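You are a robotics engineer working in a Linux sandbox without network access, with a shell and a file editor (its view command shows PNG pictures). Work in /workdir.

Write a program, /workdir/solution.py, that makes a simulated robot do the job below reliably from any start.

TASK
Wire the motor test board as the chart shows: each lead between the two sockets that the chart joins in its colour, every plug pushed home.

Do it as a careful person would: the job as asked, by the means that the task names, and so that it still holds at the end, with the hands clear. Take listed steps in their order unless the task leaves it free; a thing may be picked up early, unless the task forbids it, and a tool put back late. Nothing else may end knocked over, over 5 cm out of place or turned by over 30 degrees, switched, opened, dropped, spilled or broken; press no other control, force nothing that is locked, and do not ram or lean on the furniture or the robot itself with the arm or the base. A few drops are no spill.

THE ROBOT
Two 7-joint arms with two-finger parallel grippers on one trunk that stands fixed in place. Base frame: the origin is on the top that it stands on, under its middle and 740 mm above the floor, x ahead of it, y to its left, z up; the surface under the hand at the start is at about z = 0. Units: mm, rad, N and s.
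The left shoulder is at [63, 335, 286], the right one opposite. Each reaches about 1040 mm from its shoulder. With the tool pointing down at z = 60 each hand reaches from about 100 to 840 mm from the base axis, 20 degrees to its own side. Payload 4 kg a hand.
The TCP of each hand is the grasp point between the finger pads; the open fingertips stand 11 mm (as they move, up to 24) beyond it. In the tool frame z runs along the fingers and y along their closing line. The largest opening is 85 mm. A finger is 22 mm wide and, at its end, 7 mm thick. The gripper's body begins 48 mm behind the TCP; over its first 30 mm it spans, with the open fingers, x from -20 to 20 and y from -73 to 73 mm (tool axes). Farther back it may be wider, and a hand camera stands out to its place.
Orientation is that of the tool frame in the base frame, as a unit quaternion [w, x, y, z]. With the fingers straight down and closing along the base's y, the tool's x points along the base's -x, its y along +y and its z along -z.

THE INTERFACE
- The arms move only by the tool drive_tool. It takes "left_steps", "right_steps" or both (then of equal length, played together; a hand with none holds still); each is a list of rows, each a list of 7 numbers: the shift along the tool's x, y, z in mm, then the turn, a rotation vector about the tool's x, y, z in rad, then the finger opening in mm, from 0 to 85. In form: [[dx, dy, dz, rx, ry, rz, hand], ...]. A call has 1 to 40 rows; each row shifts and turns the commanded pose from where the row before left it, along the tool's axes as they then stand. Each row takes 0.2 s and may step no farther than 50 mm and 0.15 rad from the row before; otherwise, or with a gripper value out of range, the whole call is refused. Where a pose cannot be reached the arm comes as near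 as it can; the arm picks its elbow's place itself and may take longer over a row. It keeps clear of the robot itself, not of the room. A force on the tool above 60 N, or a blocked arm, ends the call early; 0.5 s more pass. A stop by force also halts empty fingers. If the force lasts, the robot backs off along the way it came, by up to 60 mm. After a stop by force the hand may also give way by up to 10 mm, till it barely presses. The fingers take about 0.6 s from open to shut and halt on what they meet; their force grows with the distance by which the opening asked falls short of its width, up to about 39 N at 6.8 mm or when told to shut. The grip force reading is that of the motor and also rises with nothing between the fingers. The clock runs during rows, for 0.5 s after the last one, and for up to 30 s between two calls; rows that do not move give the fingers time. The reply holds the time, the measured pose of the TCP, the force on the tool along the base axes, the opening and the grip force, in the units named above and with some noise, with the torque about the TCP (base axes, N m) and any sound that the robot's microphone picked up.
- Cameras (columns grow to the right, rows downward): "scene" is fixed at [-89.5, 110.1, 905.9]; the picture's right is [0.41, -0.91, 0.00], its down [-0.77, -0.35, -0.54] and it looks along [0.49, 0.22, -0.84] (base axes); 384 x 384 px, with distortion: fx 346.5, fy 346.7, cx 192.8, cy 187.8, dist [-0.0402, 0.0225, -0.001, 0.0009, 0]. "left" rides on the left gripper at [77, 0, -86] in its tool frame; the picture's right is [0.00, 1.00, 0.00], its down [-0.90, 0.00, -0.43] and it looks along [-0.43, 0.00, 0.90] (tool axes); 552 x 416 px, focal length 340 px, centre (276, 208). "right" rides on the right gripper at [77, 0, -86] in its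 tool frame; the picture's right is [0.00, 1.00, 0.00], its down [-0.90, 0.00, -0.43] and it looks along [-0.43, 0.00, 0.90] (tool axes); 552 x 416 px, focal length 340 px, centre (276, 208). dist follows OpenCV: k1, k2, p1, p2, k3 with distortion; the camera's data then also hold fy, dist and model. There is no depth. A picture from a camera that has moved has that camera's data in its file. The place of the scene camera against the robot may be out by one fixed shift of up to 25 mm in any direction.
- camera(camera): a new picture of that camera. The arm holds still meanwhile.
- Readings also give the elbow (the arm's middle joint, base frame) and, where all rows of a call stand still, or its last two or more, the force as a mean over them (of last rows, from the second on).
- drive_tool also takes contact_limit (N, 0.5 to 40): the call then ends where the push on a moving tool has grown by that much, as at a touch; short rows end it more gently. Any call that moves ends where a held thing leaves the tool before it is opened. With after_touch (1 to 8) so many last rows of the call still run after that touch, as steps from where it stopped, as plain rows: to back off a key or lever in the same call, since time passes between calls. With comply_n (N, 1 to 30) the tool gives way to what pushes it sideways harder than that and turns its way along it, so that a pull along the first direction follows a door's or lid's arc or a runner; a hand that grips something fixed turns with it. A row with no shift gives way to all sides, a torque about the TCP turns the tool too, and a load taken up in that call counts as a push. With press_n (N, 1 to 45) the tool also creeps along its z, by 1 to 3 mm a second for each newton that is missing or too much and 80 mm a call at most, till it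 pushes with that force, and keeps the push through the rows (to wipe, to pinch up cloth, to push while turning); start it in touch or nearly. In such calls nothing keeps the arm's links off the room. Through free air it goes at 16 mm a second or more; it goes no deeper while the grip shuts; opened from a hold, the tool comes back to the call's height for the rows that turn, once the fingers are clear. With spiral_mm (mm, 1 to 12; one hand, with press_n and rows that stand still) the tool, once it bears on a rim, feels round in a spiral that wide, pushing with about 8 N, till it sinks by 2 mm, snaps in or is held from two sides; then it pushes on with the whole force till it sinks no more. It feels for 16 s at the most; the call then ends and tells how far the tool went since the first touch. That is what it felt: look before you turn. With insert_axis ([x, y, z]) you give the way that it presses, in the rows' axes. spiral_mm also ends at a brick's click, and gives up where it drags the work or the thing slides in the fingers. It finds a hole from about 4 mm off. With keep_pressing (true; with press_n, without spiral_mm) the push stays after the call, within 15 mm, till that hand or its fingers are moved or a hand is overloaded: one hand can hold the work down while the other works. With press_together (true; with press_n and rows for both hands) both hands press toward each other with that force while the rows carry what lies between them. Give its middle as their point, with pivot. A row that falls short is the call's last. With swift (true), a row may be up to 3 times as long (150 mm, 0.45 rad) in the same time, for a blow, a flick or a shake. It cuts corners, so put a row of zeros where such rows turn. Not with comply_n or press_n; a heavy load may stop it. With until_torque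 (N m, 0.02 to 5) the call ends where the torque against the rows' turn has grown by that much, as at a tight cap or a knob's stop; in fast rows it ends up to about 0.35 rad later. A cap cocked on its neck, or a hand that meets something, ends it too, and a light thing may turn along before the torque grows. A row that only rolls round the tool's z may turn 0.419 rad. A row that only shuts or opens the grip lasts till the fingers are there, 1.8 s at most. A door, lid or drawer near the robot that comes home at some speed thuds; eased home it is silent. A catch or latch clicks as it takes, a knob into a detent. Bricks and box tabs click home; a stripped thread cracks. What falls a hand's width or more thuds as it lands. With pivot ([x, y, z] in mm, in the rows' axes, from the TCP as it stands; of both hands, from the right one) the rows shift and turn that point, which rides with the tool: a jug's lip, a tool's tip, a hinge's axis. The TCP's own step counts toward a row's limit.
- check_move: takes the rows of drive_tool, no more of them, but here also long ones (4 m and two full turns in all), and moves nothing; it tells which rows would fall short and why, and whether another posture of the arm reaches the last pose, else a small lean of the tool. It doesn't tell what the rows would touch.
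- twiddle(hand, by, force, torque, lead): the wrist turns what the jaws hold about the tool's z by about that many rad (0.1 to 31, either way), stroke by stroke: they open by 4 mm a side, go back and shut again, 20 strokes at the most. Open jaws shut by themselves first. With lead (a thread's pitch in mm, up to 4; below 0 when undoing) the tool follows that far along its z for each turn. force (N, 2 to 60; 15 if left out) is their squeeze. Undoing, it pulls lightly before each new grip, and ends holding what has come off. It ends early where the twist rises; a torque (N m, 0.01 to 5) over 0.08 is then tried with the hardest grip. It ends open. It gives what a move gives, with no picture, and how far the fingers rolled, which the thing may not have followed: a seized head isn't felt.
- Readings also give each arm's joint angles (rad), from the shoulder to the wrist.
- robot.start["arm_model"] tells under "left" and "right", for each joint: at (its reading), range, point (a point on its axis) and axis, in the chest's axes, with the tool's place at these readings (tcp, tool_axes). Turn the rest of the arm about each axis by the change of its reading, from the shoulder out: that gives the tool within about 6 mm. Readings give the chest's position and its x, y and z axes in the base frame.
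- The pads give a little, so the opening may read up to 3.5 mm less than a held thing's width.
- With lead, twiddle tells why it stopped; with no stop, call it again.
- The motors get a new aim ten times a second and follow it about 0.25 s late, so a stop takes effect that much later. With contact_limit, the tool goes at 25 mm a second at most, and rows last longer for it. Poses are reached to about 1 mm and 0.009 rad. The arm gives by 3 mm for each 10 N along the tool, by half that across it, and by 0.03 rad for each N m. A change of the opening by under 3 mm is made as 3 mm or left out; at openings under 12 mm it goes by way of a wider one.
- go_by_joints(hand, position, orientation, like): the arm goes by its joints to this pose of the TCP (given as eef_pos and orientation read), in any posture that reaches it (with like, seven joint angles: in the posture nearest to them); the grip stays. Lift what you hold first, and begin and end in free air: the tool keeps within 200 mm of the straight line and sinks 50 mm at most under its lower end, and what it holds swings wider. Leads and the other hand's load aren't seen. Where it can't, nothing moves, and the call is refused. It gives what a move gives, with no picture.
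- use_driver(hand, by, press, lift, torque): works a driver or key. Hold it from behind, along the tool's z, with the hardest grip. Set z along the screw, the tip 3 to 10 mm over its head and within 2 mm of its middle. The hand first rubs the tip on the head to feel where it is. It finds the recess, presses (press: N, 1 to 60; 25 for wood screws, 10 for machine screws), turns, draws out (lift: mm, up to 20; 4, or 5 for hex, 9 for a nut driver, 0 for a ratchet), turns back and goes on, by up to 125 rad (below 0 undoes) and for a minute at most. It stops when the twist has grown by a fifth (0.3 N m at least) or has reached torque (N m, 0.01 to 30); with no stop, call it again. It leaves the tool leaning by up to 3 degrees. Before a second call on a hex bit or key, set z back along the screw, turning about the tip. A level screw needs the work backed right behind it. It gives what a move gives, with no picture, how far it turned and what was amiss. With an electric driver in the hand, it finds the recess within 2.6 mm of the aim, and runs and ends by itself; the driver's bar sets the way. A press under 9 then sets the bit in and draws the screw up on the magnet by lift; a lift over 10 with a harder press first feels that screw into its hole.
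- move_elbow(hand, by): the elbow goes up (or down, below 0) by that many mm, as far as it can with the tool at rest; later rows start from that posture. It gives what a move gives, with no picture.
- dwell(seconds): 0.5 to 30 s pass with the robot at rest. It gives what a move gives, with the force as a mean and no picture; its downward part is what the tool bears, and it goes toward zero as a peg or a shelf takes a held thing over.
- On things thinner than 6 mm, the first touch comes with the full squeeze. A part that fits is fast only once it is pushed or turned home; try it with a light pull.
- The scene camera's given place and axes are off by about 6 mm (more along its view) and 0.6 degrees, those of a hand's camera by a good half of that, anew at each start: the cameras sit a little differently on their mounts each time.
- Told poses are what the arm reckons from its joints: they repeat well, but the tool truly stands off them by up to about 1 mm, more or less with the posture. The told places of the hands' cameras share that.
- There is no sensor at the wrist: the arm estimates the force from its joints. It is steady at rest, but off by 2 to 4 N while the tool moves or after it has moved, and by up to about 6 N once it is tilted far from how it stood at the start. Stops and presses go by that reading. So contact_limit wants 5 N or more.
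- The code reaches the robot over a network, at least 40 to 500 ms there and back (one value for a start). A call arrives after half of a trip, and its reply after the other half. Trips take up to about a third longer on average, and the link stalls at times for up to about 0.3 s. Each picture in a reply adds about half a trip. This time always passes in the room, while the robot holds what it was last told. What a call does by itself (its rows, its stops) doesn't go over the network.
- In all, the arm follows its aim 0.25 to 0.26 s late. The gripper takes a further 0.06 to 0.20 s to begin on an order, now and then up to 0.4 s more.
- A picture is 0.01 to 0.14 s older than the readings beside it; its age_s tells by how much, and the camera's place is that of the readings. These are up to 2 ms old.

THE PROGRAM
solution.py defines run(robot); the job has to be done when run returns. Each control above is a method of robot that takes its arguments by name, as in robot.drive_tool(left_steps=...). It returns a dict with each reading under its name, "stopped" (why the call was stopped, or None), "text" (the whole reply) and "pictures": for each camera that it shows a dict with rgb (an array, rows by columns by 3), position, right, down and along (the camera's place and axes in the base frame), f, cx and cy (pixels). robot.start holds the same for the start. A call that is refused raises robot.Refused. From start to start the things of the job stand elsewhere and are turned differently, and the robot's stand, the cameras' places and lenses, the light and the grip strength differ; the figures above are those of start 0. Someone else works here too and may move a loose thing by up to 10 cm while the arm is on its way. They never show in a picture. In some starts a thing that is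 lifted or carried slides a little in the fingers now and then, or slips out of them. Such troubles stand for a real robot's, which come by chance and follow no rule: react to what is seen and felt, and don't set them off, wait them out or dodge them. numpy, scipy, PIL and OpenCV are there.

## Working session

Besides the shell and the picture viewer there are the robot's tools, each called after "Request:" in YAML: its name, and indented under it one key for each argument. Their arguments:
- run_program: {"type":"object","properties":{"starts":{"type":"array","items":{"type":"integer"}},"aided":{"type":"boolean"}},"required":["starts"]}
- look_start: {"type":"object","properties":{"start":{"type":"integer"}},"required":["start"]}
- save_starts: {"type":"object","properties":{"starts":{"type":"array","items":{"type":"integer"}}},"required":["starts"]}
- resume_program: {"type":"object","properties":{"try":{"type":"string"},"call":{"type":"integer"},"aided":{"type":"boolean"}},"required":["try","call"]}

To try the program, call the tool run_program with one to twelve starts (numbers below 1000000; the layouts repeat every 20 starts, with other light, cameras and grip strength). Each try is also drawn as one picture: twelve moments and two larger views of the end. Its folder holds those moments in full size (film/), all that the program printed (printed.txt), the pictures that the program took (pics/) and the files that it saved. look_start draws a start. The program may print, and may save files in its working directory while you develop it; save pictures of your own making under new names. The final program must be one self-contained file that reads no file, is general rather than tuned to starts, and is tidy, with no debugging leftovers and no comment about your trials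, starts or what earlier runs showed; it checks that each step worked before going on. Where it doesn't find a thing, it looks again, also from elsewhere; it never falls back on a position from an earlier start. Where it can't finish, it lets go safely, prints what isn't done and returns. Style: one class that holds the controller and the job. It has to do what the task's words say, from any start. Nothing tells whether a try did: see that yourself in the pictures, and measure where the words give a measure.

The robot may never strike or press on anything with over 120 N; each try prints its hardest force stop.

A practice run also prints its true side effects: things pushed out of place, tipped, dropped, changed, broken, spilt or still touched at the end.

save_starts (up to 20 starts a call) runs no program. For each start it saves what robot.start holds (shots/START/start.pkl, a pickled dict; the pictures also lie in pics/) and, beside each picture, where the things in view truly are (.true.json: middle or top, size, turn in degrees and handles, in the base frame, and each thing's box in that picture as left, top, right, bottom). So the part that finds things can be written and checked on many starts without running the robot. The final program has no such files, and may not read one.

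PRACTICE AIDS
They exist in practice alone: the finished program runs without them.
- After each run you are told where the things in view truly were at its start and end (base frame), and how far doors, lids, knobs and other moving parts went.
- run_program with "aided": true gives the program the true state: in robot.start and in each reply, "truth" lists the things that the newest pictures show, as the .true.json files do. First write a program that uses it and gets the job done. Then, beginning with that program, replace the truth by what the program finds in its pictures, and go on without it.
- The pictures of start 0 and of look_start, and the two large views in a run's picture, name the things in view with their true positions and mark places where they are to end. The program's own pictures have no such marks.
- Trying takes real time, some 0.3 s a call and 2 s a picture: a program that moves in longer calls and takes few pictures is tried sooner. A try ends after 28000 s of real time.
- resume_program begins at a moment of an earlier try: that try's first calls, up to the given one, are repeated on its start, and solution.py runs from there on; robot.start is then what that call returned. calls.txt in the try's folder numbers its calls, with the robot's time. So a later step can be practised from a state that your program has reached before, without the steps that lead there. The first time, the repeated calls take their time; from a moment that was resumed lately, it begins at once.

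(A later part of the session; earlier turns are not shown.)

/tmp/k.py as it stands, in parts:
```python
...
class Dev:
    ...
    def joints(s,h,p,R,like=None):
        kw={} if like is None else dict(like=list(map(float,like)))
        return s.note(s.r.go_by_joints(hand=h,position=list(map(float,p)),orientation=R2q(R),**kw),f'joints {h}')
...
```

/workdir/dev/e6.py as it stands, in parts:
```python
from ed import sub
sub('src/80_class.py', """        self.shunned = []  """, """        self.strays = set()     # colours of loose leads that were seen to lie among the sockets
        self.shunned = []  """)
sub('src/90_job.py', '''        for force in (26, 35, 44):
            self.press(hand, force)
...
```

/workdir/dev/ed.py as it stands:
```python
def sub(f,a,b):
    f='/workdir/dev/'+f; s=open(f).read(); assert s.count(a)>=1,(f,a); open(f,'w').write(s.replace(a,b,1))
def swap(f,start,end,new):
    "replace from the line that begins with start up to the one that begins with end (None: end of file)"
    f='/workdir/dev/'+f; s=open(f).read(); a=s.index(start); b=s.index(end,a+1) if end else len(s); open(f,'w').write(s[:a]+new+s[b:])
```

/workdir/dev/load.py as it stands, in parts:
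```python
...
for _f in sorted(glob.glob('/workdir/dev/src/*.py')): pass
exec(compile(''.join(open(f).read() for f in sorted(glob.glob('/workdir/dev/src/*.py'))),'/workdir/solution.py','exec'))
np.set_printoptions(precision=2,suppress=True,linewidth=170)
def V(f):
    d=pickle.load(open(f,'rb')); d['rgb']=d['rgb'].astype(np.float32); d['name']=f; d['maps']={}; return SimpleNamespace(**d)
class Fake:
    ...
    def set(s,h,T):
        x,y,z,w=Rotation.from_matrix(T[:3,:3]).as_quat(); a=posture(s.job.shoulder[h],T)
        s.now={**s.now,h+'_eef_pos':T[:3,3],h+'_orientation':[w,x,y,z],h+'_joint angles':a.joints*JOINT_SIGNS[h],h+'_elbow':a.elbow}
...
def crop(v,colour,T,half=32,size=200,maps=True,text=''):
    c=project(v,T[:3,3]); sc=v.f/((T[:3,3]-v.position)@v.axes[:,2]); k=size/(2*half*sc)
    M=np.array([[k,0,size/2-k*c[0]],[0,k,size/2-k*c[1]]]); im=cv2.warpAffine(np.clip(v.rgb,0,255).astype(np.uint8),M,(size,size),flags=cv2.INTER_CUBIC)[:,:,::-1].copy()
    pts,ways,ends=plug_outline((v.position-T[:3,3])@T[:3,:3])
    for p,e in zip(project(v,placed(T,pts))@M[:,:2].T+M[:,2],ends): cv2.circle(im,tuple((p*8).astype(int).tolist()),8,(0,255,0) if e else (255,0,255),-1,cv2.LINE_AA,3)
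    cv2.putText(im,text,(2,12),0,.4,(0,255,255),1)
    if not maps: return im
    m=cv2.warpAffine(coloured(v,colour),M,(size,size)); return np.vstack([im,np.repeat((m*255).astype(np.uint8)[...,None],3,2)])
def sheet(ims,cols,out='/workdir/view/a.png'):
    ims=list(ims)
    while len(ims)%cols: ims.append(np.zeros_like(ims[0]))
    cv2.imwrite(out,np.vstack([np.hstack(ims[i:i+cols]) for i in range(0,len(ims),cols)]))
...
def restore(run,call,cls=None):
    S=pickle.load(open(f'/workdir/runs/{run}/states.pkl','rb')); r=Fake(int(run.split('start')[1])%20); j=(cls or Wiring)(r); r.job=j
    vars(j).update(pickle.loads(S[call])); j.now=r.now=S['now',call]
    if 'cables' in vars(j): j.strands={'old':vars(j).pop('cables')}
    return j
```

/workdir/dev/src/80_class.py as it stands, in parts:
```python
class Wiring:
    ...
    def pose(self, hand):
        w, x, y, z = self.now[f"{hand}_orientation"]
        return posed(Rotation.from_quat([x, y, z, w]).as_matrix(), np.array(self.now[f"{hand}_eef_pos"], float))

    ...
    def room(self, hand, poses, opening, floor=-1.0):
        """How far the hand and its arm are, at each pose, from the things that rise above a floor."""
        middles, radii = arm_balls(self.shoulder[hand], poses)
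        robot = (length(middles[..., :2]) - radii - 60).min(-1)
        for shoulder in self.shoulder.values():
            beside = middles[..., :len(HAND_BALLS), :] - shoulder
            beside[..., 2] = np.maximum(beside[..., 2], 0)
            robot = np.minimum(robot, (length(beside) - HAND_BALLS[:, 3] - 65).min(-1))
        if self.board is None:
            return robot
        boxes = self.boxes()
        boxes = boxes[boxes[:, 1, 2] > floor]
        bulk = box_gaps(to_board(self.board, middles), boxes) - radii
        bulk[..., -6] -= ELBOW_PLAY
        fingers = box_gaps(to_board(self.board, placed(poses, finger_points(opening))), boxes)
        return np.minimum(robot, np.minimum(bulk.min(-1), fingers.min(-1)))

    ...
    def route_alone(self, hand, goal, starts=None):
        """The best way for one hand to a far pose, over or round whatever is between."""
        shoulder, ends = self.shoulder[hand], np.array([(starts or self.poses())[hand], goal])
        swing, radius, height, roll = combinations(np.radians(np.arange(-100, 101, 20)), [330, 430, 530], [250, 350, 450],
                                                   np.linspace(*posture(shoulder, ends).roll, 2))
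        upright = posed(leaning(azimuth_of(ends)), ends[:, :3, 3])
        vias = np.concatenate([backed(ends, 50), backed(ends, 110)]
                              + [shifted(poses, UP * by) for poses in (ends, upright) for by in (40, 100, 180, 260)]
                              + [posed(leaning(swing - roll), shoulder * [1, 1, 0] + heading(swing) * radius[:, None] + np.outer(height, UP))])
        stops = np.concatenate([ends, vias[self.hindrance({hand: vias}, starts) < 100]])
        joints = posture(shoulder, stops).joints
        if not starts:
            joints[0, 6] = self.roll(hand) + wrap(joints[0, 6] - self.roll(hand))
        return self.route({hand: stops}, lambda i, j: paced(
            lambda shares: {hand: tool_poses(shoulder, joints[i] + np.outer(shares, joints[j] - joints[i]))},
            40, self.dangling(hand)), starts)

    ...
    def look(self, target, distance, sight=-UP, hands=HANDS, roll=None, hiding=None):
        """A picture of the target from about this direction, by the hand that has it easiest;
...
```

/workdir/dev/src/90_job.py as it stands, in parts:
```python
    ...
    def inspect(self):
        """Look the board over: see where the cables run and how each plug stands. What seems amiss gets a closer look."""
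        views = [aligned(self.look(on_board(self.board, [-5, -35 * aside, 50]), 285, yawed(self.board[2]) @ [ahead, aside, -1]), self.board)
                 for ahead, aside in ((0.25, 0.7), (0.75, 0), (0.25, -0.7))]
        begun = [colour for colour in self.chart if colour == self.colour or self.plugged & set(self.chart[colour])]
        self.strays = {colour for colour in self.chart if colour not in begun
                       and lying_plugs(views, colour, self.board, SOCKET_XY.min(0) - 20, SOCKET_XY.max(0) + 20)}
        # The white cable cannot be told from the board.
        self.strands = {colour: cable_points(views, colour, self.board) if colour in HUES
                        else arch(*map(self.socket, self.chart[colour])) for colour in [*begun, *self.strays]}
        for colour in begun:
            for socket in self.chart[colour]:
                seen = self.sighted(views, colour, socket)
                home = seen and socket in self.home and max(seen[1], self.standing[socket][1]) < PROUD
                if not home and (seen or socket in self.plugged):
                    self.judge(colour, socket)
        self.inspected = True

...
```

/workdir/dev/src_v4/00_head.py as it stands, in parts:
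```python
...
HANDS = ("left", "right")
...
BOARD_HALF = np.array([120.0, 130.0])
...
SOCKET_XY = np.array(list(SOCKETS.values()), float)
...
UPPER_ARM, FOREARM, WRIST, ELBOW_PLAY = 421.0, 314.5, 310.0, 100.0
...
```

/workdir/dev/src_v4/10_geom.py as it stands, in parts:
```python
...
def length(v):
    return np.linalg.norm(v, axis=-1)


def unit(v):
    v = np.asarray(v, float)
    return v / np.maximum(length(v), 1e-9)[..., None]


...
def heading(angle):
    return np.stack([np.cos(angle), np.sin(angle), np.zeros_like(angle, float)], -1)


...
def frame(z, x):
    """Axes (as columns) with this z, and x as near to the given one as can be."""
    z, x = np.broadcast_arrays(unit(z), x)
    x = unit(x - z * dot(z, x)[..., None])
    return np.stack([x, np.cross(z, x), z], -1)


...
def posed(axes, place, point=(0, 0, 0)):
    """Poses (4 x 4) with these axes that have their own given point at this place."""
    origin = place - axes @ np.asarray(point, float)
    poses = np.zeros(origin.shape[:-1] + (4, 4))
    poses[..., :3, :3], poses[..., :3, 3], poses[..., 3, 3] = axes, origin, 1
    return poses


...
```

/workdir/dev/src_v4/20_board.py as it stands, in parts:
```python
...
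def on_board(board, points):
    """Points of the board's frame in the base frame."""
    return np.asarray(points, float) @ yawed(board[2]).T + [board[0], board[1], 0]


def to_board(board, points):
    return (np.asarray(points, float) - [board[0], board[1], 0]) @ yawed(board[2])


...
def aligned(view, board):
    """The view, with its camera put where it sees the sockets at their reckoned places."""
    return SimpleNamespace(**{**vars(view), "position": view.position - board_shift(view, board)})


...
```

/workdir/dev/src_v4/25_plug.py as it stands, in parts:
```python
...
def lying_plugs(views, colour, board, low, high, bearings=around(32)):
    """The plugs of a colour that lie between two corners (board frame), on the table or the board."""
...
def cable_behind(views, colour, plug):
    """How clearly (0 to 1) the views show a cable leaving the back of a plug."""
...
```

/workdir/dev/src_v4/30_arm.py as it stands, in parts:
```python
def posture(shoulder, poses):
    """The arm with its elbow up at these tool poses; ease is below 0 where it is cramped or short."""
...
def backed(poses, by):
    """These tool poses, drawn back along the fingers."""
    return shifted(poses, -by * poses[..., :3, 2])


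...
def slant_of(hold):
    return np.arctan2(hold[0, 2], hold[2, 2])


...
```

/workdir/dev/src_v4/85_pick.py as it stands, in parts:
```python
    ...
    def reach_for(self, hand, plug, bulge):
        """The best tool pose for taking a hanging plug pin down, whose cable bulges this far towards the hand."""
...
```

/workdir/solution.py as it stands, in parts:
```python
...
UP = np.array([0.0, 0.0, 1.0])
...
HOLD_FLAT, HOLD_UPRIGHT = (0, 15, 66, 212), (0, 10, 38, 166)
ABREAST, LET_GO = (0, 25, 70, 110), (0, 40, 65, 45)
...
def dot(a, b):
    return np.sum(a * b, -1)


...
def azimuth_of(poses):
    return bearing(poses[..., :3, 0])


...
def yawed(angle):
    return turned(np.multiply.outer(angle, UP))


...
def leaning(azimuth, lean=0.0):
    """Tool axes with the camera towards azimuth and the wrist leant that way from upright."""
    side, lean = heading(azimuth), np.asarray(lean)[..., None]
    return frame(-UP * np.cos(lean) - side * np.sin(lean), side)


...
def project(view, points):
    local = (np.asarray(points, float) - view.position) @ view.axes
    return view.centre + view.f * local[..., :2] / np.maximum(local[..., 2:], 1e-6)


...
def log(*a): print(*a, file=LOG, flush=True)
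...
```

```bash
cd /workdir/dev; export OMP_NUM_THREADS=1; grep -n "ELBOW_PLAY" src/*.py; cat > e7.py <<'EOF'
from ed import sub
sub('src/80_class.py', """        bulk[..., -6] -= ELBOW_PLAY
""", """        # The arm swings its elbow aside, the more so the farther its forearm has to twist.
        bulk[..., -6] -= ELBOW_PLAY * np.clip(1.5 * np.abs(posture(self.shoulder[hand], poses).joints[..., 4]) - 0.2, 1, 2)
""")
sub('load.py', "open(f).read() for f in sorted(glob.glob('/workdir/dev/src/*.py'))", "open(f).read() for f in sorted(glob.glob('/workdir/dev/'+os.environ.get('SRC','src')+'/*.py'))")
EOF
python e7.py; (SRC=src_v4 timeout 570 python t_plan.py 14 0 19 1 2 > /tmp/a.txt 2>&1 &); timeout 570 python t_plan.py 14 0 19 1 2 > /tmp/b.txt 2>&1; sleep 5; paste -d'\n' /tmp/a.txt /tmp/b.txt | cut -c1-170
```

```text
src/00_head.py:77:UPPER_ARM, FOREARM, WRIST, ELBOW_PLAY = 421.0, 314.5, 310.0, 100.0
src/80_class.py:106:        bulk[..., -6] -= ELBOW_PLAY
14: 8s
14: 8s
  yellow r:2 az-55 k0.0 z188 l:MED az125 k0.0 z188 c4.4 rows297 ease0.16 4s/1
  yellow r:2 az-55 k0.0 z188 l:MED az125 k0.0 z188 c5.0 rows295 ease0.16 4s/1
  red r:HIGH az-125 k0.0 z188 l:3 az115 k0.0 z188 c7.1 rows312 ease0.07 5s/1
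  red r:HIGH az-125 k0.0 z188 l:3 az115 k0.0 z188 c7.3 rows317 ease0.08 5s/1
  white r:1 az-45 k0.1 z188 l:LOW az95 k0.0 z188 c3.2 rows299 ease0.07 7s/2
  white r:1 az-45 k0.1 z188 l:LOW az95 k0.0 z188 c3.8 rows297 ease0.07 6s/2
  purple r:B az-25 k0.0 z188 l:RUN az-85 k0.0 z188 c5.1 rows302 ease0.11 8s/2
  purple r:B az-25 k0.0 z188 l:RUN az-85 k0.0 z188 c5.7 rows301 ease0.11 8s/2
  green l:A az95 k0.3 z188 r:START az-35 k0.0 z188 c3.3 rows295 ease0.23 8s/2
  green l:A az95 k0.3 z188 r:START az-35 k0.0 z188 c3.9 rows295 ease0.22 9s/3
  blue l:COM az115 k0.0 z188 r:N az-65 k1.4 z188 c7.0 rows307 ease0.01 10s/3
  blue l:COM az115 k0.0 z188 r:N az-65 k1.4 z188 c7.6 rows307 ease0.01 10s/2
  brown r:IN az-85 k0.2 z188 l:L az95 k0.0 z188 c7.4 rows347 ease0.03 11s/3
  brown r:IN az-85 k0.2 z188 l:L az95 k0.0 z188 c7.7 rows354 ease0.03 11s/4
0: 9s
0: 9s
  yellow r:2 az-45 k0.0 z188 l:MED az115 k0.0 z188 c4.4 rows277 ease0.21 4s/1
  yellow r:2 az-45 k0.0 z188 l:MED az115 k0.0 z188 c4.5 rows277 ease0.21 4s/1
  red r:HIGH az-120 k1.2 z188 l:3 az85 k0.0 z188 c7.1 rows268 ease0.03 6s/2
  red r:HIGH az-120 k1.2 z188 l:3 az85 k0.0 z188 c7.1 rows268 ease0.03 6s/2
  white l:LOW az85 k0.0 z188 r:1 az-115 k0.0 z188 c4.8 rows300 ease0.07 7s/2
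  white l:LOW az85 k0.0 z188 r:1 az-115 k0.0 z188 c4.8 rows300 ease0.07 7s/2
  purple r:B az-25 k0.0 z188 l:RUN az-95 k0.0 z188 c4.6 rows347 ease0.19 11s/4
  purple r:B az-25 k0.0 z188 l:RUN az-95 k0.0 z188 c4.6 rows347 ease0.19 11s/5
  green l:A az105 k2.0 z188 r:START az-35 k0.0 z188 c4.7 rows278 ease0.24 8s/2
  green l:A az105 k2.0 z188 r:START az-35 k0.0 z188 c4.7 rows278 ease0.25 8s/2
  blue l:COM az105 k0.0 z188 r:N az-105 k0.0 z188 c5.9 rows304 ease0.11 11s/3
  blue l:COM az105 k0.0 z188 r:N az-105 k0.0 z188 c5.9 rows304 ease0.11 10s/3
  brown l:L az85 k0.0 z188 r:IN az-115 k0.0 z188 c5.3 rows286 ease0.01 14s/3
  brown l:L az85 k0.0 z188 r:IN az-115 k0.0 z188 c5.3 rows286 ease0.01 15s/4
19: 9s
19: 9s
  yellow r:2 az-55 k0.0 z188 l:MED az125 k0.0 z188 c4.0 rows297 ease0.22 4s/1
  yellow r:2 az-55 k0.0 z188 l:MED az125 k0.0 z188 c4.2 rows301 ease0.23 5s/1
  red r:HIGH az-125 k0.0 z188 l:3 az85 k0.0 z188 c6.6 rows315 ease0.03 5s/2
  red r:HIGH az-125 k0.0 z188 l:3 az85 k0.0 z188 c6.8 rows314 ease0.03 5s/2
  white r:1 az-85 k0.0 z188 l:LOW az105 k0.0 z188 c5.5 rows300 ease-0.07 6s/2
  white r:1 az-85 k0.0 z188 l:LOW az105 k0.0 z188 c5.7 rows303 ease-0.07 6s/2
  purple r:B az-35 k0.0 z188 l:RUN az-95 k0.0 z188 c4.4 rows328 ease0.22 9s/2
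  purple r:B az-35 k0.0 z188 l:RUN az-95 k0.0 z188 c4.6 rows334 ease0.24 9s/2
  green l:A az105 k0.9 z188 r:START az-35 k0.0 z188 c3.5 rows292 ease0.02 8s/2
  green l:A az145 k0.6 z188 r:START az-35 k0.0 z188 c3.6 rows284 ease0.02 8s/2
  blue r:N az-65 k3.4 z188 l:COM az105 k0.0 z188 c8.4 rows284 ease0.00 13s/6
  blue r:N az-65 k3.4 z188 l:COM az105 k0.0 z188 c8.5 rows287 ease0.00 13s/6
  brown r:IN az-95 k0.6 z188 l:L az95 k0.0 z188 c7.0 rows330 ease0.00 12s/4
  brown r:IN az-95 k0.6 z188 l:L az95 k0.0 z188 c7.2 rows326 ease0.00 12s/3
1: 8s
1: 8s
  yellow r:2 az-35 k0.0 z188 l:MED az115 k0.0 z188 c5.0 rows279 ease0.14 4s/1
  yellow r:2 az-35 k0.0 z188 l:MED az115 k0.0 z188 c5.1 rows279 ease0.14 4s/1
  red r:HIGH az-120 k0.0 z188 l:3 az115 k0.0 z188 c8.2 rows411 ease0.12 10s/7
  red r:HIGH az-120 k0.0 z188 l:3 az115 k0.0 z188 c8.3 rows411 ease0.12 10s/7
  white r:1 az-35 k1.9 z188 l:LOW az85 k0.0 z188 c5.1 rows277 ease0.18 6s/1
  white r:1 az-35 k1.9 z188 l:LOW az85 k0.0 z188 c5.2 rows277 ease0.18 6s/1
  purple r:B az-25 k0.0 z188 l:RUN az-95 k0.0 z188 c4.8 rows284 ease0.19 7s/2
  purple r:B az-25 k0.0 z188 l:RUN az-95 k0.0 z188 c4.9 rows284 ease0.19 8s/2
  green l:A az105 k0.7 z188 r:START az-35 k0.0 z188 c3.7 rows322 ease0.08 12s/6
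  green l:A az105 k0.7 z188 r:START az-25 k0.0 z188 c4.1 rows320 ease0.08 13s/6
  blue l:N az145 k0.0 z188 r:COM az-15 k0.0 z188 c3.3 rows275 ease0.13 10s/3
  blue l:N az145 k0.0 z188 r:COM az-15 k0.0 z188 c3.3 rows278 ease0.13 12s/4
  brown r:IN az-45 k0.7 z188 l:L az105 k0.0 z188 c4.7 rows251 ease0.09 10s/1
  brown r:IN az5 k1.1 z188 l:L az125 k0.0 z188 c4.7 rows251 ease0.11 11s/1
2: 8s
2: 8s
  yellow r:2 az25 k0.0 z188 l:MED az115 k0.0 z188 c4.8 rows293 ease0.11 4s/1
  yellow r:2 az25 k0.0 z188 l:MED az115 k0.0 z188 c4.8 rows295 ease0.11 4s/1
  red r:HIGH az-125 k0.0 z188 l:3 az85 k0.0 z188 c5.9 rows247 ease0.07 5s/1
  red r:HIGH az-125 k0.0 z188 l:3 az85 k0.0 z188 c5.9 rows246 ease0.07 5s/1
  white r:1 az-25 k3.0 z188 l:LOW az95 k0.0 z188 c6.2 rows300 ease0.18 7s/3
  white r:1 az-25 k3.0 z188 l:LOW az95 k0.0 z188 c6.3 rows300 ease0.18 7s/3
  purple r:B az-15 k0.0 z188 l:RUN az-95 k0.0 z191 c4.8 rows300 ease0.19 8s/2
  purple r:B az-15 k0.0 z188 l:RUN az-95 k0.0 z191 c4.9 rows299 ease0.19 9s/3
  green l:A az90 k0.8 z188 r:START az-35 k0.0 z188 c4.7 rows254 ease0.18 7s/1
  green l:A az90 k0.8 z188 r:START az-25 k0.0 z188 c4.8 rows252 ease0.19 7s/1
  blue r:COM az-15 k0.0 z188 l:N az135 k0.0 z188 c3.2 rows253 ease0.14 9s/1
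  blue l:N az125 k0.0 z188 r:COM az-15 k0.0 z188 c3.3 rows250 ease0.14 9s/1
  brown l:IN az105 k0.0 z188 r:L az5 k0.2 z188 c4.4 rows278 ease0.11 10s/2
  brown l:IN az105 k0.0 z188 r:L az5 k0.2 z188 c4.5 rows278 ease0.11 11s/2
```

```bash
cd /workdir/dev; export OMP_NUM_THREADS=1; cat > t_reach.py <<'EOF'
from load import *
import re
for d in sorted(glob.glob('/workdir/runs/'+sys.argv[1])):
    run=os.path.basename(d); n=int(run.split('start')[1])%20
    if n not in (0,1,2,8,9,12,14,15,19): continue
    L=open(d+'/log.txt').read().split('\n'); adv=None; out=[]
    for i,l in enumerate(L):
        if l.startswith('== '): adv=int(l.split()[1]); first=True
        if 'close_in<take r=' in l and first:
            first=False
            hl=[m for m in L[i-3:i] if m.startswith('   hang')]
            if not hl: continue
            at=np.array(re.search(r' at \[(.*?)\]',hl[-1]).group(1).split(),float); pin=unit(np.array(re.search(r'pin \[(.*?)\]',hl[-1]).group(1).split(),float))
            f=[m for m in L[i-4:i] if ' pic ' in m][-1].split()[-1]; v=V(d+'/'+f+'.pkl')
            j=restore(run,adv)
            for h in HANDS: j.robot.set(h,v.pose[h])
            j.now=j.robot.now
            res=[]
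            for roll in np.radians([0,22,45,67]):
                try:
                    g=j.reach_for('right',posed(frame(pin,heading(roll)),at),0 if slant_of(j.held['left'])>1 else 10); a=posture(j.shoulder['right'],backed(g,30))
                    res.append((a.joints[4],410-to_board(j.board,a.elbow)[0]))
                except Trouble: pass
            out.append(f"t{np.degrees(np.arccos(-pin[2])):.0f}:"+(f"{max(r[0] for r in res):.2f}/{min(r[1] for r in res):.0f}" if res else '')+'X'*(4-len(res)))
    print(run,' '.join(out),flush=True)
EOF
(python t_reach.py '02[58]_*' > /tmp/a.txt 2>&1 &); python t_reach.py '03[057]_*'; sleep 20; cat /tmp/a.txt
```

```text
030_start62 t4:0.74/232 t8:-0.73/309 t13:0.36/251 t2:-0.55/299 t24:-0.14/290 t17:0.79/198 t3:0.70/236 t33:0.64/227 t2:0.67/238 t32:0.54/240 t2:0.65/240
030_start72 t2:0.67/237 t1:0.72/235 t1:0.67/235 t8:0.92/222 t1:0.66/237 t32:0.43/264 t31:0.46/257 t35:0.47/253 t9:0.67/276 t2:0.68/238 t12:0.91/205 t2:0.67/237
030_start74 t3:0.72/224 t1:0.68/225 t6:0.87/214 t8:0.89/211 t3:0.71/224 t31:1.16/227 t2:0.69/226 t18:0.70/245 t3:0.70/226
035_start1008 t3:0.72/239 t1:0.68/237 t0:0.69/240 t2:0.70/242 t1:0.69/240 t2:0.68/240 t4:0.72/239 t4:0.73/237
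035_start1015 t4:0.76/232 t1:-0.58/296 t1:0.67/233 t4:0.72/235 t5:0.77/235 t3:0.71/235 t4:0.74/235
035_start80 t3:0.67/237 t37:-2.02/328 t40:1.17/240 t0:0.69/238 t2:0.69/235 t5:0.74/236 t4:0.73/235 t13:0.70/218 t11:0.77/219 t3:0.71/235
035_start89 t3:0.69/237 t8:0.97/224 t15:1.18/210 t4:0.74/233 t2:0.69/235 t2:0.68/235 t2:0.67/237
037_start80 t37:-1.99/325 t36:-1.89/325 t37:-2.01/323 t26:1.15/226
025_start40 t3:0.67/238 t1:0.71/237 t1:0.71/234 t3:0.69/238 t3:0.69/236 t3:0.69/237 t6:0.82/233 t2:0.69/236
025_start49 t3:0.69/236 t1:0.70/237 t14:1.15/214 t2:0.69/237 t2:0.68/235 t2:0.68/236 t2:0.67/236
025_start52 t2:0.67/235 t0:0.68/236 t2:0.71/233 t2:0.69/233 t2:0.67/235 t3:0.69/234 t3:0.69/233
025_start54 t3:0.71/223 t3:0.71/222 t13:1.11/201 t2:0.72/223 t3:0.71/225 t4:0.74/223 t1:0.64/226
025_start59 t3:0.72/235 t1:-0.60/297 t1:-0.59/296 t2:0.70/236 t3:0.75/233 t2:0.66/239 t4:0.75/234
028_start60 t3:0.68/236 t1:0.71/236 t1:0.72/236 t2:0.70/237 t3:0.70/235 t3:0.69/236 t2:0.67/237
028_start61 t2:0.65/236 t1:0.66/232 t8:0.94/221 t4:0.69/233 t2:0.67/234 t3:0.68/234 t4:0.73/233
028_start62 t3:0.70/235
028_start68 t3:0.70/235 t1:0.72/236 t1:0.73/234 t2:0.68/236 t3:0.69/235 t3:0.70/235 t2:0.68/236
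028_start69 t3:0.70/238 t0:0.68/235 t14:1.19/215 t3:0.68/239 t3:0.71/236 t3:0.71/237 t3:0.70/236
```

```bash
cd /workdir/dev; export OMP_NUM_THREADS=1; cat > t_tmp.py <<'EOF'
from load import *
vs=[V(glob.glob(f'/workdir/runs/037_start80/v{c:04d}_*')[0]) for c in (109,112,114)]
b=vs[0].board; vs=[aligned(v,b) for v in vs]; ims=[]
for c in ('white','blue'):
    for p in lying_plugs(vs,c,b,SOCKET_XY.min(0)-20,SOCKET_XY.max(0)+20):
        print(c,to_board(b,p.pose[:3,3]),p.merit)
        ims+=[crop(v,c,p.pose,half=45,size=260,maps=False,text=c) for v in vs]
sheet(ims,3)
EOF
python t_tmp.py
```

```text
white [-105.62 -100.     36.45] 1.2015130195070622
blue [50.46 16.85 36.55] 1.3448632379512766
```

View /workdir/view/a.png

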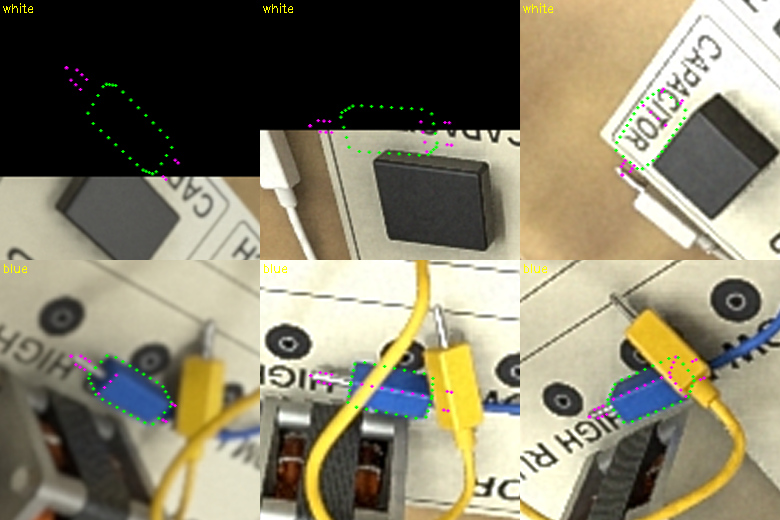

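```bash
cd /workdir/dev; export OMP_NUM_THREADS=1; cat > e8.py <<'EOF'
from ed import sub
sub('src/90_job.py', '''        self.strays = {colour for colour in self.chart if colour not in begun
                       and lying_plugs(views, colour, self.board, SOCKET_XY.min(0) - 20, SOCKET_XY.max(0) + 20)}
''', '''        self.strays = {colour for colour in self.chart if colour not in begun
                       for plug in lying_plugs(views, colour, self.board, -BOARD_HALF, BOARD_HALF)
                       if length(to_board(self.board, plug.pose[:3, 3])[:2] - SOCKET_XY).min() < 30}
''')
EOF
python e8.py; cat > t_stray.py <<'EOF'
from load import *
import pickle,sys,time
CH={'blue':('COM','N'),'white':('LOW','1'),'yellow':('MED','2'),'red':('HIGH','3'),'purple':('RUN','B'),'green':('START','A'),'brown':('L','IN')}
n=0;t0=time.time()
for d in sorted(glob.glob('/workdir/runs/'+sys.argv[1])):
    fs=sorted(glob.glob(d+'/v*_inspect_*.pkl'))
    for i in range(0,len(fs)-2,3):
        vs=[V(f) for f in fs[i:i+3]]; board=vs[0].board
        vs=[aligned(v,board) for v in vs]
        for c in CH:
            if c==vs[0].colour or vs[0].plugged & set(CH[c]): continue
            n+=1
            ps=lying_plugs(vs,c,board,-BOARD_HALF,BOARD_HALF)
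            if ps: print(os.path.basename(d),vs[0].call,c,[(to_board(board,p.pose[:3,3]).round().tolist(),round(float(p.merit),2),int(length(to_board(board,p.pose[:3,3])[:2]-SOCKET_XY).min())) for p in ps],flush=True)
print(n,time.time()-t0)
EOF
(python t_stray.py '02[58]_*' > /tmp/s1.txt 2>&1 &) ; python t_stray.py '03[057]_*' > /tmp/s2.txt 2>&1; sleep 30; cat /tmp/s1.txt /tmp/s2.txt | cut -c1-200
```

```text
028_start66 108 white [([-119.0, -132.0, 36.0], 1.5, 93)]
028_start66 220 white [([-118.0, -132.0, 36.0], 1.49, 92)]
028_start69 103 white [([-111.0, -69.0, 36.0], 1.25, 80)]
502 89.38232398033142
035_start1003 111 white [([-109.0, 99.0, 36.0], 1.28, 24)]
035_start1015 107 white [([94.0, -110.0, 36.0], 1.36, 54)]
035_start1015 189 white [([93.0, -110.0, 36.0], 1.36, 54)]
035_start1018 104 red [([-109.0, -125.0, 35.0], 1.42, 81)]
035_start1036 114 white [([-108.0, -99.0, 34.0], 1.24, 78)]
035_start78 106 red [([-109.0, -125.0, 35.0], 1.43, 81)]
035_start80 109 blue [([51.0, 17.0, 36.0], 1.33, 11)]
035_start80 109 white [([-111.0, -61.0, 36.0], 1.29, 81)]
035_start80 201 blue [([52.0, 16.0, 36.0], 1.34, 12)]
035_start80 201 white [([-111.0, -10.0, 34.0], 1.23, 67)]
037_start80 109 blue [([50.0, 17.0, 37.0], 1.34, 10)]
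037_start80 109 white [([-111.0, -100.0, 37.0], 1.33, 80)]
460 97.38746094703674
```

```bash
cd /workdir/dev; sed -i 's/\[:2\] - SOCKET_XY).min() < 30}/[:2] - SOCKET_XY).min() < 22}/' src/90_job.py; ./build.sh; cat src/10_geom.py src/15_colour.py src/20_board.py src/99_run.py; python - <<'EOF'
import ast,re,collections
s=open('/workdir/solution.py').read(); t=ast.parse(s)
names=collections.Counter(re.findall(r'[A-Za-z_]\w*',s))
defs=[n.name for n in ast.walk(t) if isinstance(n,(ast.FunctionDef,ast.ClassDef))]+[x.id for n in t.body if isinstance(n,ast.Assign) for y in n.targets for x in ast.walk(y) if isinstance(x,ast.Name)]+[a.asname or a.name for n in t.body if isinstance(n,(ast.Import,ast.ImportFrom)) for a in n.names]
print('unused',[d for d in defs if names[d]<2]); print('longest',max(map(len,s.split('\n'))), sum(len(l)>130 for l in s.split('\n')))
EOF
```

```text
1973 ../solution.py


class Trouble(Exception):
    """A step did not work out."""


def length(v):
    return np.linalg.norm(v, axis=-1)


def unit(v):
    v = np.asarray(v, float)
    return v / np.maximum(length(v), 1e-9)[..., None]


def dot(a, b):
    return np.sum(a * b, -1)


def wrap(angle):
    return (angle + np.pi) % (2 * np.pi) - np.pi


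def heading(angle):
    return np.stack([np.cos(angle), np.sin(angle), np.zeros_like(angle, float)], -1)


def bearing(v):
    return np.arctan2(v[..., 1], v[..., 0])


def azimuth_of(poses):
    return bearing(poses[..., :3, 0])


def around(count):
    return np.arange(count) * 2 * np.pi / count


def combinations(*ranges):
    """One flat array per range, together holding every combination of their values."""
    return [values.ravel() for values in np.meshgrid(*ranges, indexing="ij")]


def turned(vectors):
    """The rotation matrices of rotation vectors."""
    return Rotation.from_rotvec(vectors).as_matrix()


def turn_of(matrices):
    return Rotation.from_matrix(matrices).as_rotvec()


def yawed(angle):
    return turned(np.multiply.outer(angle, UP))


def frame(z, x):
    """Axes (as columns) with this z, and x as near to the given one as can be."""
    z, x = np.broadcast_arrays(unit(z), x)
    x = unit(x - z * dot(z, x)[..., None])
    return np.stack([x, np.cross(z, x), z], -1)


def leaning(azimuth, lean=0.0):
    """Tool axes with the camera towards azimuth and the wrist leant that way from upright."""
    side, lean = heading(azimuth), np.asarray(lean)[..., None]
    return frame(-UP * np.cos(lean) - side * np.sin(lean), side)


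def posed(axes, place, point=(0, 0, 0)):
    """Poses (4 x 4) with these axes that have their own given point at this place."""
    origin = place - axes @ np.asarray(point, float)
    poses = np.zeros(origin.shape[:-1] + (4, 4))
    poses[..., :3, :3], poses[..., :3, 3], poses[..., 3, 3] = axes, origin, 1
    return poses


def shifted(poses, by):
    return posed(poses[..., :3, :3], poses[..., :3, 3] + np.asarray(by))


def placed(poses, points):
    """Points (n x 3) of each pose's own frame in the base frame."""
    return points @ np.swapaxes(poses[..., :3, :3], -1, -2) + poses[..., None, :3, 3]


def project(view, points):
    local = (np.asarray(points, float) - view.position) @ view.axes
    return view.centre + view.f * local[..., :2] / np.maximum(local[..., 2:], 1e-6)


def sample(image, pixels, outside=0.0):
    """The image's values at pixels of any shape."""
    flat = np.clip(pixels, -9, 9999).reshape(-1, 2).astype(np.float32)
    padded = np.resize(flat, (len(flat) // 512 + 1, 512, 2))
    values = cv2.remap(image, padded[..., 0], padded[..., 1], cv2.INTER_LINEAR,
                       borderValue=(outside,) * 4)
    values = values.reshape(-1, *image.shape[2:])[:len(flat)]
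    return values.reshape(pixels.shape[:-1] + image.shape[2:])


def in_picture(view, pixels, border=1):
    size = np.array(view.rgb.shape[1::-1])
    return np.all((pixels >= border) & (pixels <= size - 1 - border), -1)


def corrected(view, error):
    """The view as taken by a camera that sits off its told place (mm) and axes (mrad)."""
    return SimpleNamespace(**{**vars(view), "position": view.told_position + view.told_axes @ error[:3],
                              "axes": view.told_axes @ turned(error[3:] / 1000)})


def exposed(rgb):
    """A picture's colours; if it is far too dark, as a longer exposure would have given them."""
    levels = np.arange(256)
    light = np.where(levels < 11, levels / 3295, ((levels + 14) / 269) ** 2.4)
    bright = np.percentile(rgb[..., 1], 75)
    if bright > 80:
        return rgb
    gain = light[135] / np.interp(max(bright, 1), levels, light)
    return np.interp(gain * np.interp(cv2.GaussianBlur(rgb, (0, 0), 0.6), levels, light), light, levels).astype(np.float32)


def view_of(picture, hand):
    axes = np.column_stack([picture[k] for k in ("right", "down", "along")]).astype(float)
    position = np.array(picture["position"], float)
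    return SimpleNamespace(hand=hand, rgb=exposed(np.asarray(picture["rgb"], np.float32)), f=picture["f"],
                           centre=np.array([picture["cx"], picture["cy"]]) - 0.5,
                           position=position, axes=axes, told_position=position, told_axes=axes, maps={})


def ramp(x):
    return np.clip(0.5 + x, 0, 1)


def likeness(rgb, colour):
    """How much (0 to 1) white-balanced colours look like a lead's."""
    red, green, blue = np.moveaxis(rgb, -1, 0)
    total = red + green + blue
    tint = (red - (green + blue) / 2 + 0.866j * (green - blue)) / (total + 25)
    if colour == "pure white":
        return ramp((0.016 - np.abs(tint)) / 0.014) * ramp((total - 330) / 150)
    if colour == "white":
        return ramp((0.042 - np.abs(tint)) / 0.04) * ramp((total - 130) / 120)
    hue, leeway, least = HUES[colour]
    if colour == "yellow":
        deep = np.clip((np.abs(tint) - 0.28) / 0.12, 0, 1)
        hue, leeway = hue - 5 * deep, leeway + 5 * deep
    if colour == "brown":
        pale = np.clip((0.13 - np.abs(tint)) / 0.06, 0, 1)
        hue, leeway = hue - 7 * pale, leeway + 5 * pale
    off = np.degrees(np.abs(wrap(np.angle(tint) - np.radians(hue))))
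    return ramp((leeway - off) / (0.8 * leeway)) * ramp((np.abs(tint) - least) / (0.7 * least))


def shaded(view):
    """The view's colours on a scale on which shade lessens differences but little."""
    if "shades" not in view.maps:
        roots = np.sqrt(cv2.GaussianBlur(view.rgb, (0, 0), 0.8) + 4)
        view.maps["shades"] = 2 * roots - 1.3 * roots.mean(-1, keepdims=True)
    return view.maps["shades"]


def coloured(view, colour):
    """The view's map of where this colour is."""
    if colour not in view.maps:
        blur, warmths = (1.0, [0]) if colour == "pure white" else (0.7, [0, 0.5, 1])
        rgb = cv2.GaussianBlur(view.rgb, (0, 0), blur) / view.white
        likes = [likeness(rgb / WARM ** warmth, colour) for warmth in warmths]
        view.maps[colour] = np.max(likes, 0).astype(np.float32)
    return view.maps[colour]


def dark_spots(view, plane, low, high):
    """Where dark discs of a socket's size lie in a plane (a pose), between two of its corners."""
    step = 1.5
    flat = np.stack(np.meshgrid(*(np.arange(a, b, step) for a, b in zip(low, high))), -1)
    pixels = project(view, flat @ plane[:3, :2].T + plane[:3, 3])
    level = np.log(sample(view.rgb.min(2), pixels) + 10)
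    steps = []
    for way in heading(around(12))[:, 1::-1] / step:
        inner, outer = (np.roll(level, np.round(-way * r).astype(int), (0, 1)) for r in (5.5, 11.0))
        steps.append(outer - inner)
    score = ndimage.uniform_filter(np.sort(steps, 0)[2:6].mean(0), 2) * in_picture(view, pixels, 6)
    peaks = (score == ndimage.maximum_filter(score, 11)) & (score > 0.35)
    return flat[peaks][np.argsort(-score[peaks])[:30]]


def socket_spots(view):
    return dark_spots(view, posed(np.eye(3), UP * BOARD_TOP), (-50, -550), (900, 750))


def match_board(spots):
    """The board's (x, y, yaw) that explains most spots, and how many it explains."""
    best, found = 0, None
    model, seen = SOCKET_XY @ [1, 1j], spots @ [1, 1j]
    for a, b in itertools.combinations(seen, 2):
        if abs(b - a) < 60:
            continue
        spans = model[None] - model[:, None]
        for i, j in zip(*np.nonzero(np.abs(np.abs(spans) - abs(b - a)) < 2 + 0.03 * abs(b - a))):
            turn = (b - a) / spans[i, j]
            gaps = np.abs((a + (model - model[i]) * turn)[:, None] - seen)
            hit = gaps.min(1) < 4
            if hit.sum() > best:
                own, other = model[hit], seen[gaps.argmin(1)[hit]]
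                yaw = np.angle(np.vdot(own - own.mean(), other - other.mean()))
                middle = other.mean() - own.mean() * np.exp(1j * yaw)
                best, found = hit.sum(), np.array([middle.real, middle.imag, yaw])
    return found, best


def socket_pixel(view, near):
    """The pixel of the middle of the socket near this point, from its rim; None if unclear."""
    grey = view.rgb.mean(2)
    ways = heading(around(32))
    terms = np.column_stack([ways[:, :2], np.ones(32)])
    middle = np.array(near, float)
    for span in (4.0, 2.5, 2.0):
        radii = SOCKET_RADIUS + np.linspace(-span, span, 25)
        pixels = project(view, middle + ways[:, None] * radii[:, None])
        if not in_picture(view, pixels).all():
            return None
        profile = sample(grey, pixels)
        rise = np.maximum(np.diff(profile), 0) ** 2
        rim = rise @ (radii[1:] + radii[:-1]) / 2 / (rise.sum(1) + 1e-6)
        good = profile[:, -1] > 1.3 * profile[:, 2]
        for _ in range(3):
            if good.sum() < 18:
                return None
            fit = np.linalg.lstsq(terms[good], rim[good], rcond=None)[0]
            miss = np.abs(rim - terms @ fit)
            good &= miss < max(0.3, 2.5 * np.median(miss[good]))
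        middle[:2] += fit[:2]
    if good.sum() < 20 or miss[good].mean() > 0.3 or abs(fit[2] - SOCKET_RADIUS) > 0.8:
        return None
    return project(view, middle)


def on_board(board, points):
    """Points of the board's frame in the base frame."""
    return np.asarray(points, float) @ yawed(board[2]).T + [board[0], board[1], 0]


def to_board(board, points):
    return (np.asarray(points, float) - [board[0], board[1], 0]) @ yawed(board[2])


def socket_places(board):
    return on_board(board, np.column_stack([SOCKET_XY, np.full(len(SOCKET_XY), BOARD_TOP)]))


def fit_board(views, board):
    """The board's place and each hand camera's mounting error, from the sockets in these views."""
    def unpack(x):
        return x[:3] / [1, 1, 1000], {"left": x[3:9], "right": x[9:15]}

    def misses(x):
        board, errors = unpack(x)
        arm_shifts, view_shifts = dict(zip(HANDS, x[15:21].reshape(2, 3))), x[21:].reshape(-1, 3)
        gaps = [project(corrected(view, errors[view.hand]), socket_places(board)[seen] + arm_shifts[view.hand] + shift)
                - pixels for (view, seen, pixels), shift in zip(sightings, view_shifts)]
        return np.concatenate([np.concatenate(gaps).ravel() / 0.15, x[3:15] / np.tile([5, 5, 5, 9, 9, 9], 2),
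                               x[15:21] / 0.6, x[21:] / 0.25])

    sightings = []
    for view in views:
        own, count = match_board(socket_spots(view))
        if count < 6 or length(own[:2] - board[:2]) > 25:
            continue
        pixels = [socket_pixel(view, place) for place in socket_places(own)]
        seen = [i for i, pixel in enumerate(pixels) if pixel is not None]
        if len(seen) >= 4:
            sightings.append((view, seen, np.array([pixels[i] for i in seen])))
    if any(sum(view.hand == hand for view, _, _ in sightings) < 2 for hand in HANDS):
        raise Trouble("the board's sockets are not seen clearly enough")
    start = np.concatenate([board * [1, 1, 1000], np.zeros(18 + 3 * len(sightings))])
    return unpack(least_squares(misses, start, loss="soft_l1").x)


def socket_face(view, points, beside):
    """Whether points look like the dark grey face of a socket, judged against points on the board beside them."""
    rgb = sample(view.rgb / view.white, project(view, points))
    board = sample(view.rgb / view.white, project(view, beside)).mean(-1)
    return (board > 1.6 * rgb.mean(-1)) & (np.ptp(rgb, axis=-1) < 0.3 * rgb.max(-1) + 3)


def board_shift(view, board):
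    """How far the nearer sockets in a view stand off their reckoned places, by what shows of their rims."""
    places = socket_places(board)
    distances = length(places - view.position)
    places, ways = np.broadcast_arrays(places[distances < distances.min() + 90, None], heading(around(24)))
    rims, shift = places + SOCKET_RADIUS * ways, np.zeros(3)
    across = unit(project(view, rims + np.cross(UP, ways)) - project(view, rims))[..., ::-1] * [1, -1]
    for span in (3, 2, 1.5):
        offsets = np.linspace(-span, span, 21)
        pixels = project(view, (rims + shift)[..., None, :] + ways[..., None, :] * offsets[:, None])
        rise = np.maximum(np.diff(sample(view.rgb.mean(2), pixels)), 0) ** 2
        out = rise @ (offsets[1:] + offsets[:-1]) / 2 / (rise.sum(-1) + 1e-6)
        seen = project(view, rims + shift + ways * out[..., None])
        good = in_picture(view, pixels).all(-1) & socket_face(view, rims + shift - 1.2 * ways, rims + shift + span * ways)
        shift = least_squares(
            lambda x: np.append(dot(project(view, rims + x[:3] + ways * x[3]) - seen, across)[good] / 0.5, x / [0.8, 0.8, 0.8, 0.3]),
            np.append(shift, 0), loss="soft_l1").x[:3]
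    return shift


def aligned(view, board):
    """The view, with its camera put where it sees the sockets at their reckoned places."""
    return SimpleNamespace(**{**vars(view), "position": view.position - board_shift(view, board)})


def board_mask(view, board):
    """The pixels that show the board, against whose cream only a plug's pure white top stands out."""
    corners = on_board(board, list(itertools.product(*BOARD_BOXES[0].T)))
    outline = cv2.convexHull(np.clip(project(view, corners), -9999, 9999).astype(np.int32))
    return cv2.dilate(cv2.fillConvexPoly(np.zeros(view.rgb.shape[:2], np.uint8), outline, 1), np.ones((5, 5))) > 0


def board_white(views, board):
    """How white looks in these views of the board, scaled to a green of 1."""
    x, y = combinations(np.arange(-110, 20, 6), np.arange(-120, 121, 6))
    face = on_board(board, np.column_stack([x, y, np.full(len(x), BOARD_TOP)]))
    colours = np.concatenate([sample(view.rgb, project(view, face)) for view in views])
    colours = colours[colours[:, 1] > 0.7 * np.percentile(colours[:, 1], 70)]
    if np.mean(colours.max(1) < 245) > 0.1:
        colours = colours[colours.max(1) < 245]
    return np.median(colours / colours[:, 1:2], 0) / CREAM


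def chart_pairs(view, board):
    """The two sockets that the chart joins in each colour; None if it cannot be read."""
    for lean, scale in itertools.product((0.35, 0.15, 0.55), (1.22, 1.28, 1.16, 1.34, 1.1, 1.04)):
        rise = yawed(board[2]) @ [np.sin(lean), 0, np.cos(lean)]
        plane = posed(frame(np.cross(rise, heading(board[2] + np.pi / 2)), rise), on_board(board, [300, 0, 150]))
        spots = dark_spots(view, plane, (-150, -230), (150, 230))
        layout, count = match_board(spots / scale)
        if count < 10 or abs(layout[2]) > 0.3:
            continue
        gaps = length(socket_places(layout)[:, None, :2] - spots / scale)
        seen = gaps.min(1) < 6
        pixels = project(view, spots[gaps.argmin(1)[seen]] @ plane[:3, :2].T + plane[:3, 3])
        warp = cv2.findHomography(SOCKET_XY[seen], pixels)[0]
        rings = SOCKET_XY[:, None, None] + np.multiply.outer([3.0, 11.0], heading(around(16))[:, :2])
        colours = sample(view.rgb, cv2.perspectiveTransform(rings.reshape(1, -1, 2), warp).reshape(rings.shape))
        dots = 160 * np.median(colours[:, 0], 1) / (np.percentile(colours[:, 1], 65, 1) + 1)
        likes = np.array([likeness(dots, colour) for colour in COLOURS])
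        pairs = {colour: [name for name, best, like in zip(SOCKETS, likes.argmax(0), likes.max(0))
                          if best == index and like > 0.3] for index, colour in enumerate(COLOURS)}
        if all(len(pair) == 2 for pair in pairs.values()):
            return pairs
    return None


def run(robot):
    Wiring(robot).work()
unused ['__init__']
longest 143 6
```

```bash
cd /workdir/dev; awk 'length>125{print FILENAME": "FNR": "length": "$0}' src/*.py
```

```text
src/20_board.py: 132: 133:             lambda x: np.append(dot(project(view, rims + x[:3] + ways * x[3]) - seen, across)[good] / 0.5, x / [0.8, 0.8, 0.8, 0.3]),
src/25_plug.py: 5: 130: BY_PLUG = np.array([*itertools.product((-10, -3.5, 3.5, 10), (-11.5, 11.5)), (-22, -8), (-22, 8), (21, -4.5), (21, 4.5), (21, 0)])
src/25_plug.py: 184: 133:             fits.append((score + 1.5 * support + cable_behind(views, colour, plug) / 2 - length(middle - centre) / 200, score, plug))
src/80_class.py: 199: 143:                               + [posed(leaning(swing - roll), shoulder * [1, 1, 0] + heading(swing) * radius[:, None] + np.outer(height, UP))])
src/80_class.py: 219: 126:         swing, radius, height, twist = combinations(np.radians(np.arange(-90, 91, 15)), [340, 400], [70, 160], [-1.6, 0, 1.6])
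src/85_pick.py: 80: 131:         tops = posed(leaning(azimuth_of(self.pose(hand)) + turn), plug[:3, 3] - np.outer(back, plug[:3, 2]) + np.outer(height, UP))
src/85_pick.py: 94: 127:         costs = (self.awkward(hand, lows, 30) + self.awkward(hand, highs, 30) + self.awkward(hand, shifted(lows, 100 * UP), 30)
src/85_pick.py: 117: 142:         for hand, stand in [*itertools.product([taker], takes), *itertools.product([holder], holds), (taker, HOLD_UPRIGHT), (holder, LET_GO)]:
src/90_job.py: 255: 140:         views = [aligned(self.look(on_board(self.board, [-5, -35 * aside, 50]), 285, yawed(self.board[2]) @ [ahead, aside, -1]), self.board)
```

```bash
cd /workdir/dev; export OMP_NUM_THREADS=1; cat > e9.py <<'EOF'
from ed import sub
sub('src/20_board.py', """            lambda x: np.append(dot(project(view, rims + x[:3] + ways * x[3]) - seen, across)[good] / 0.5, x / [0.8, 0.8, 0.8, 0.3]),
""", """            lambda x: np.append(dot(project(view, rims + x[:3] + ways * x[3]) - seen, across)[good] / 0.5,
                                x / [0.8, 0.8, 0.8, 0.3]),
""")
sub('src/25_plug.py', """(-11.5, 11.5)), (-22, -8),""", """(-11.5, 11.5)),
                    (-22, -8),""")
sub('src/25_plug.py', """            fits.append((score + 1.5 * support + cable_behind(views, colour, plug) / 2 - length(middle - centre) / 200, score, plug))
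""", """            merit = score + 1.5 * support + cable_behind(views, colour, plug) / 2 - length(middle - centre) / 200
            fits.append((merit, score, plug))
""")
sub('src/80_class.py', """        vias = np.concatenate([backed(ends, 50), backed(ends, 110)]
""", """        aloft = posed(leaning(swing - roll), shoulder * [1, 1, 0] + heading(swing) * radius[:, None] + np.outer(height, UP))
        vias = np.concatenate([backed(ends, 50), backed(ends, 110)]
""")
sub('src/80_class.py', """260)]
                              + [posed(leaning(swing - roll), shoulder * [1, 1, 0] + heading(swing) * radius[:, None] + np.outer(height, UP))])
""", """260)] + [aloft])
""")
sub('src/85_pick.py', """        tops = posed(leaning(azimuth_of(self.pose(hand)) + turn), plug[:3, 3] - np.outer(back, plug[:3, 2]) + np.outer(height, UP))
""", """        places = plug[:3, 3] - np.outer(back, plug[:3, 2]) + np.outer(height, UP)
        tops = posed(leaning(azimuth_of(self.pose(hand)) + turn), places)
""")
sub('src/85_pick.py', """*itertools.product([holder], holds), (taker, HOLD_UPRIGHT), (holder, LET_GO)]:""", """*itertools.product([holder], holds),
                            (taker, HOLD_UPRIGHT), (holder, LET_GO)]:""")
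sub('src/90_job.py', """        views = [aligned(self.look(on_board(self.board, [-5, -35 * aside, 50]), 285, yawed(self.board[2]) @ [ahead, aside, -1]), self.board)
""", """        views = [aligned(self.look(on_board(self.board, [-5, -35 * aside, 50]), 285,
                                   yawed(self.board[2]) @ [ahead, aside, -1]), self.board)
""")
EOF
python e9.py; ./build.sh; N=3 python t_plan.py 3; grep -n "open(\|pickle\|truth\|import os" ../solution.py; cp -r src src_v5; md5sum ../solution.py; df -h /workdir | tail -1
```

```text
1979 ../solution.py
3: 8s
  yellow l:2 az50 k0.0 z188 r:MED az120 k0.0 z188 c5.2 rows307 ease0.10 4s/1
  red r:HIGH az160 k0.7 z188 l:3 az60 k0.0 z188 c9.6 rows376 ease0.07 8s/5
  white r:1 az-50 k0.4 z188 l:LOW az70 k0.0 z188 c3.3 rows240 ease0.01 5s/1
9b85067dc3f356340b860f6f12798d90  ../solution.py
/dev/vda        252G   18G   64G  22% /
```

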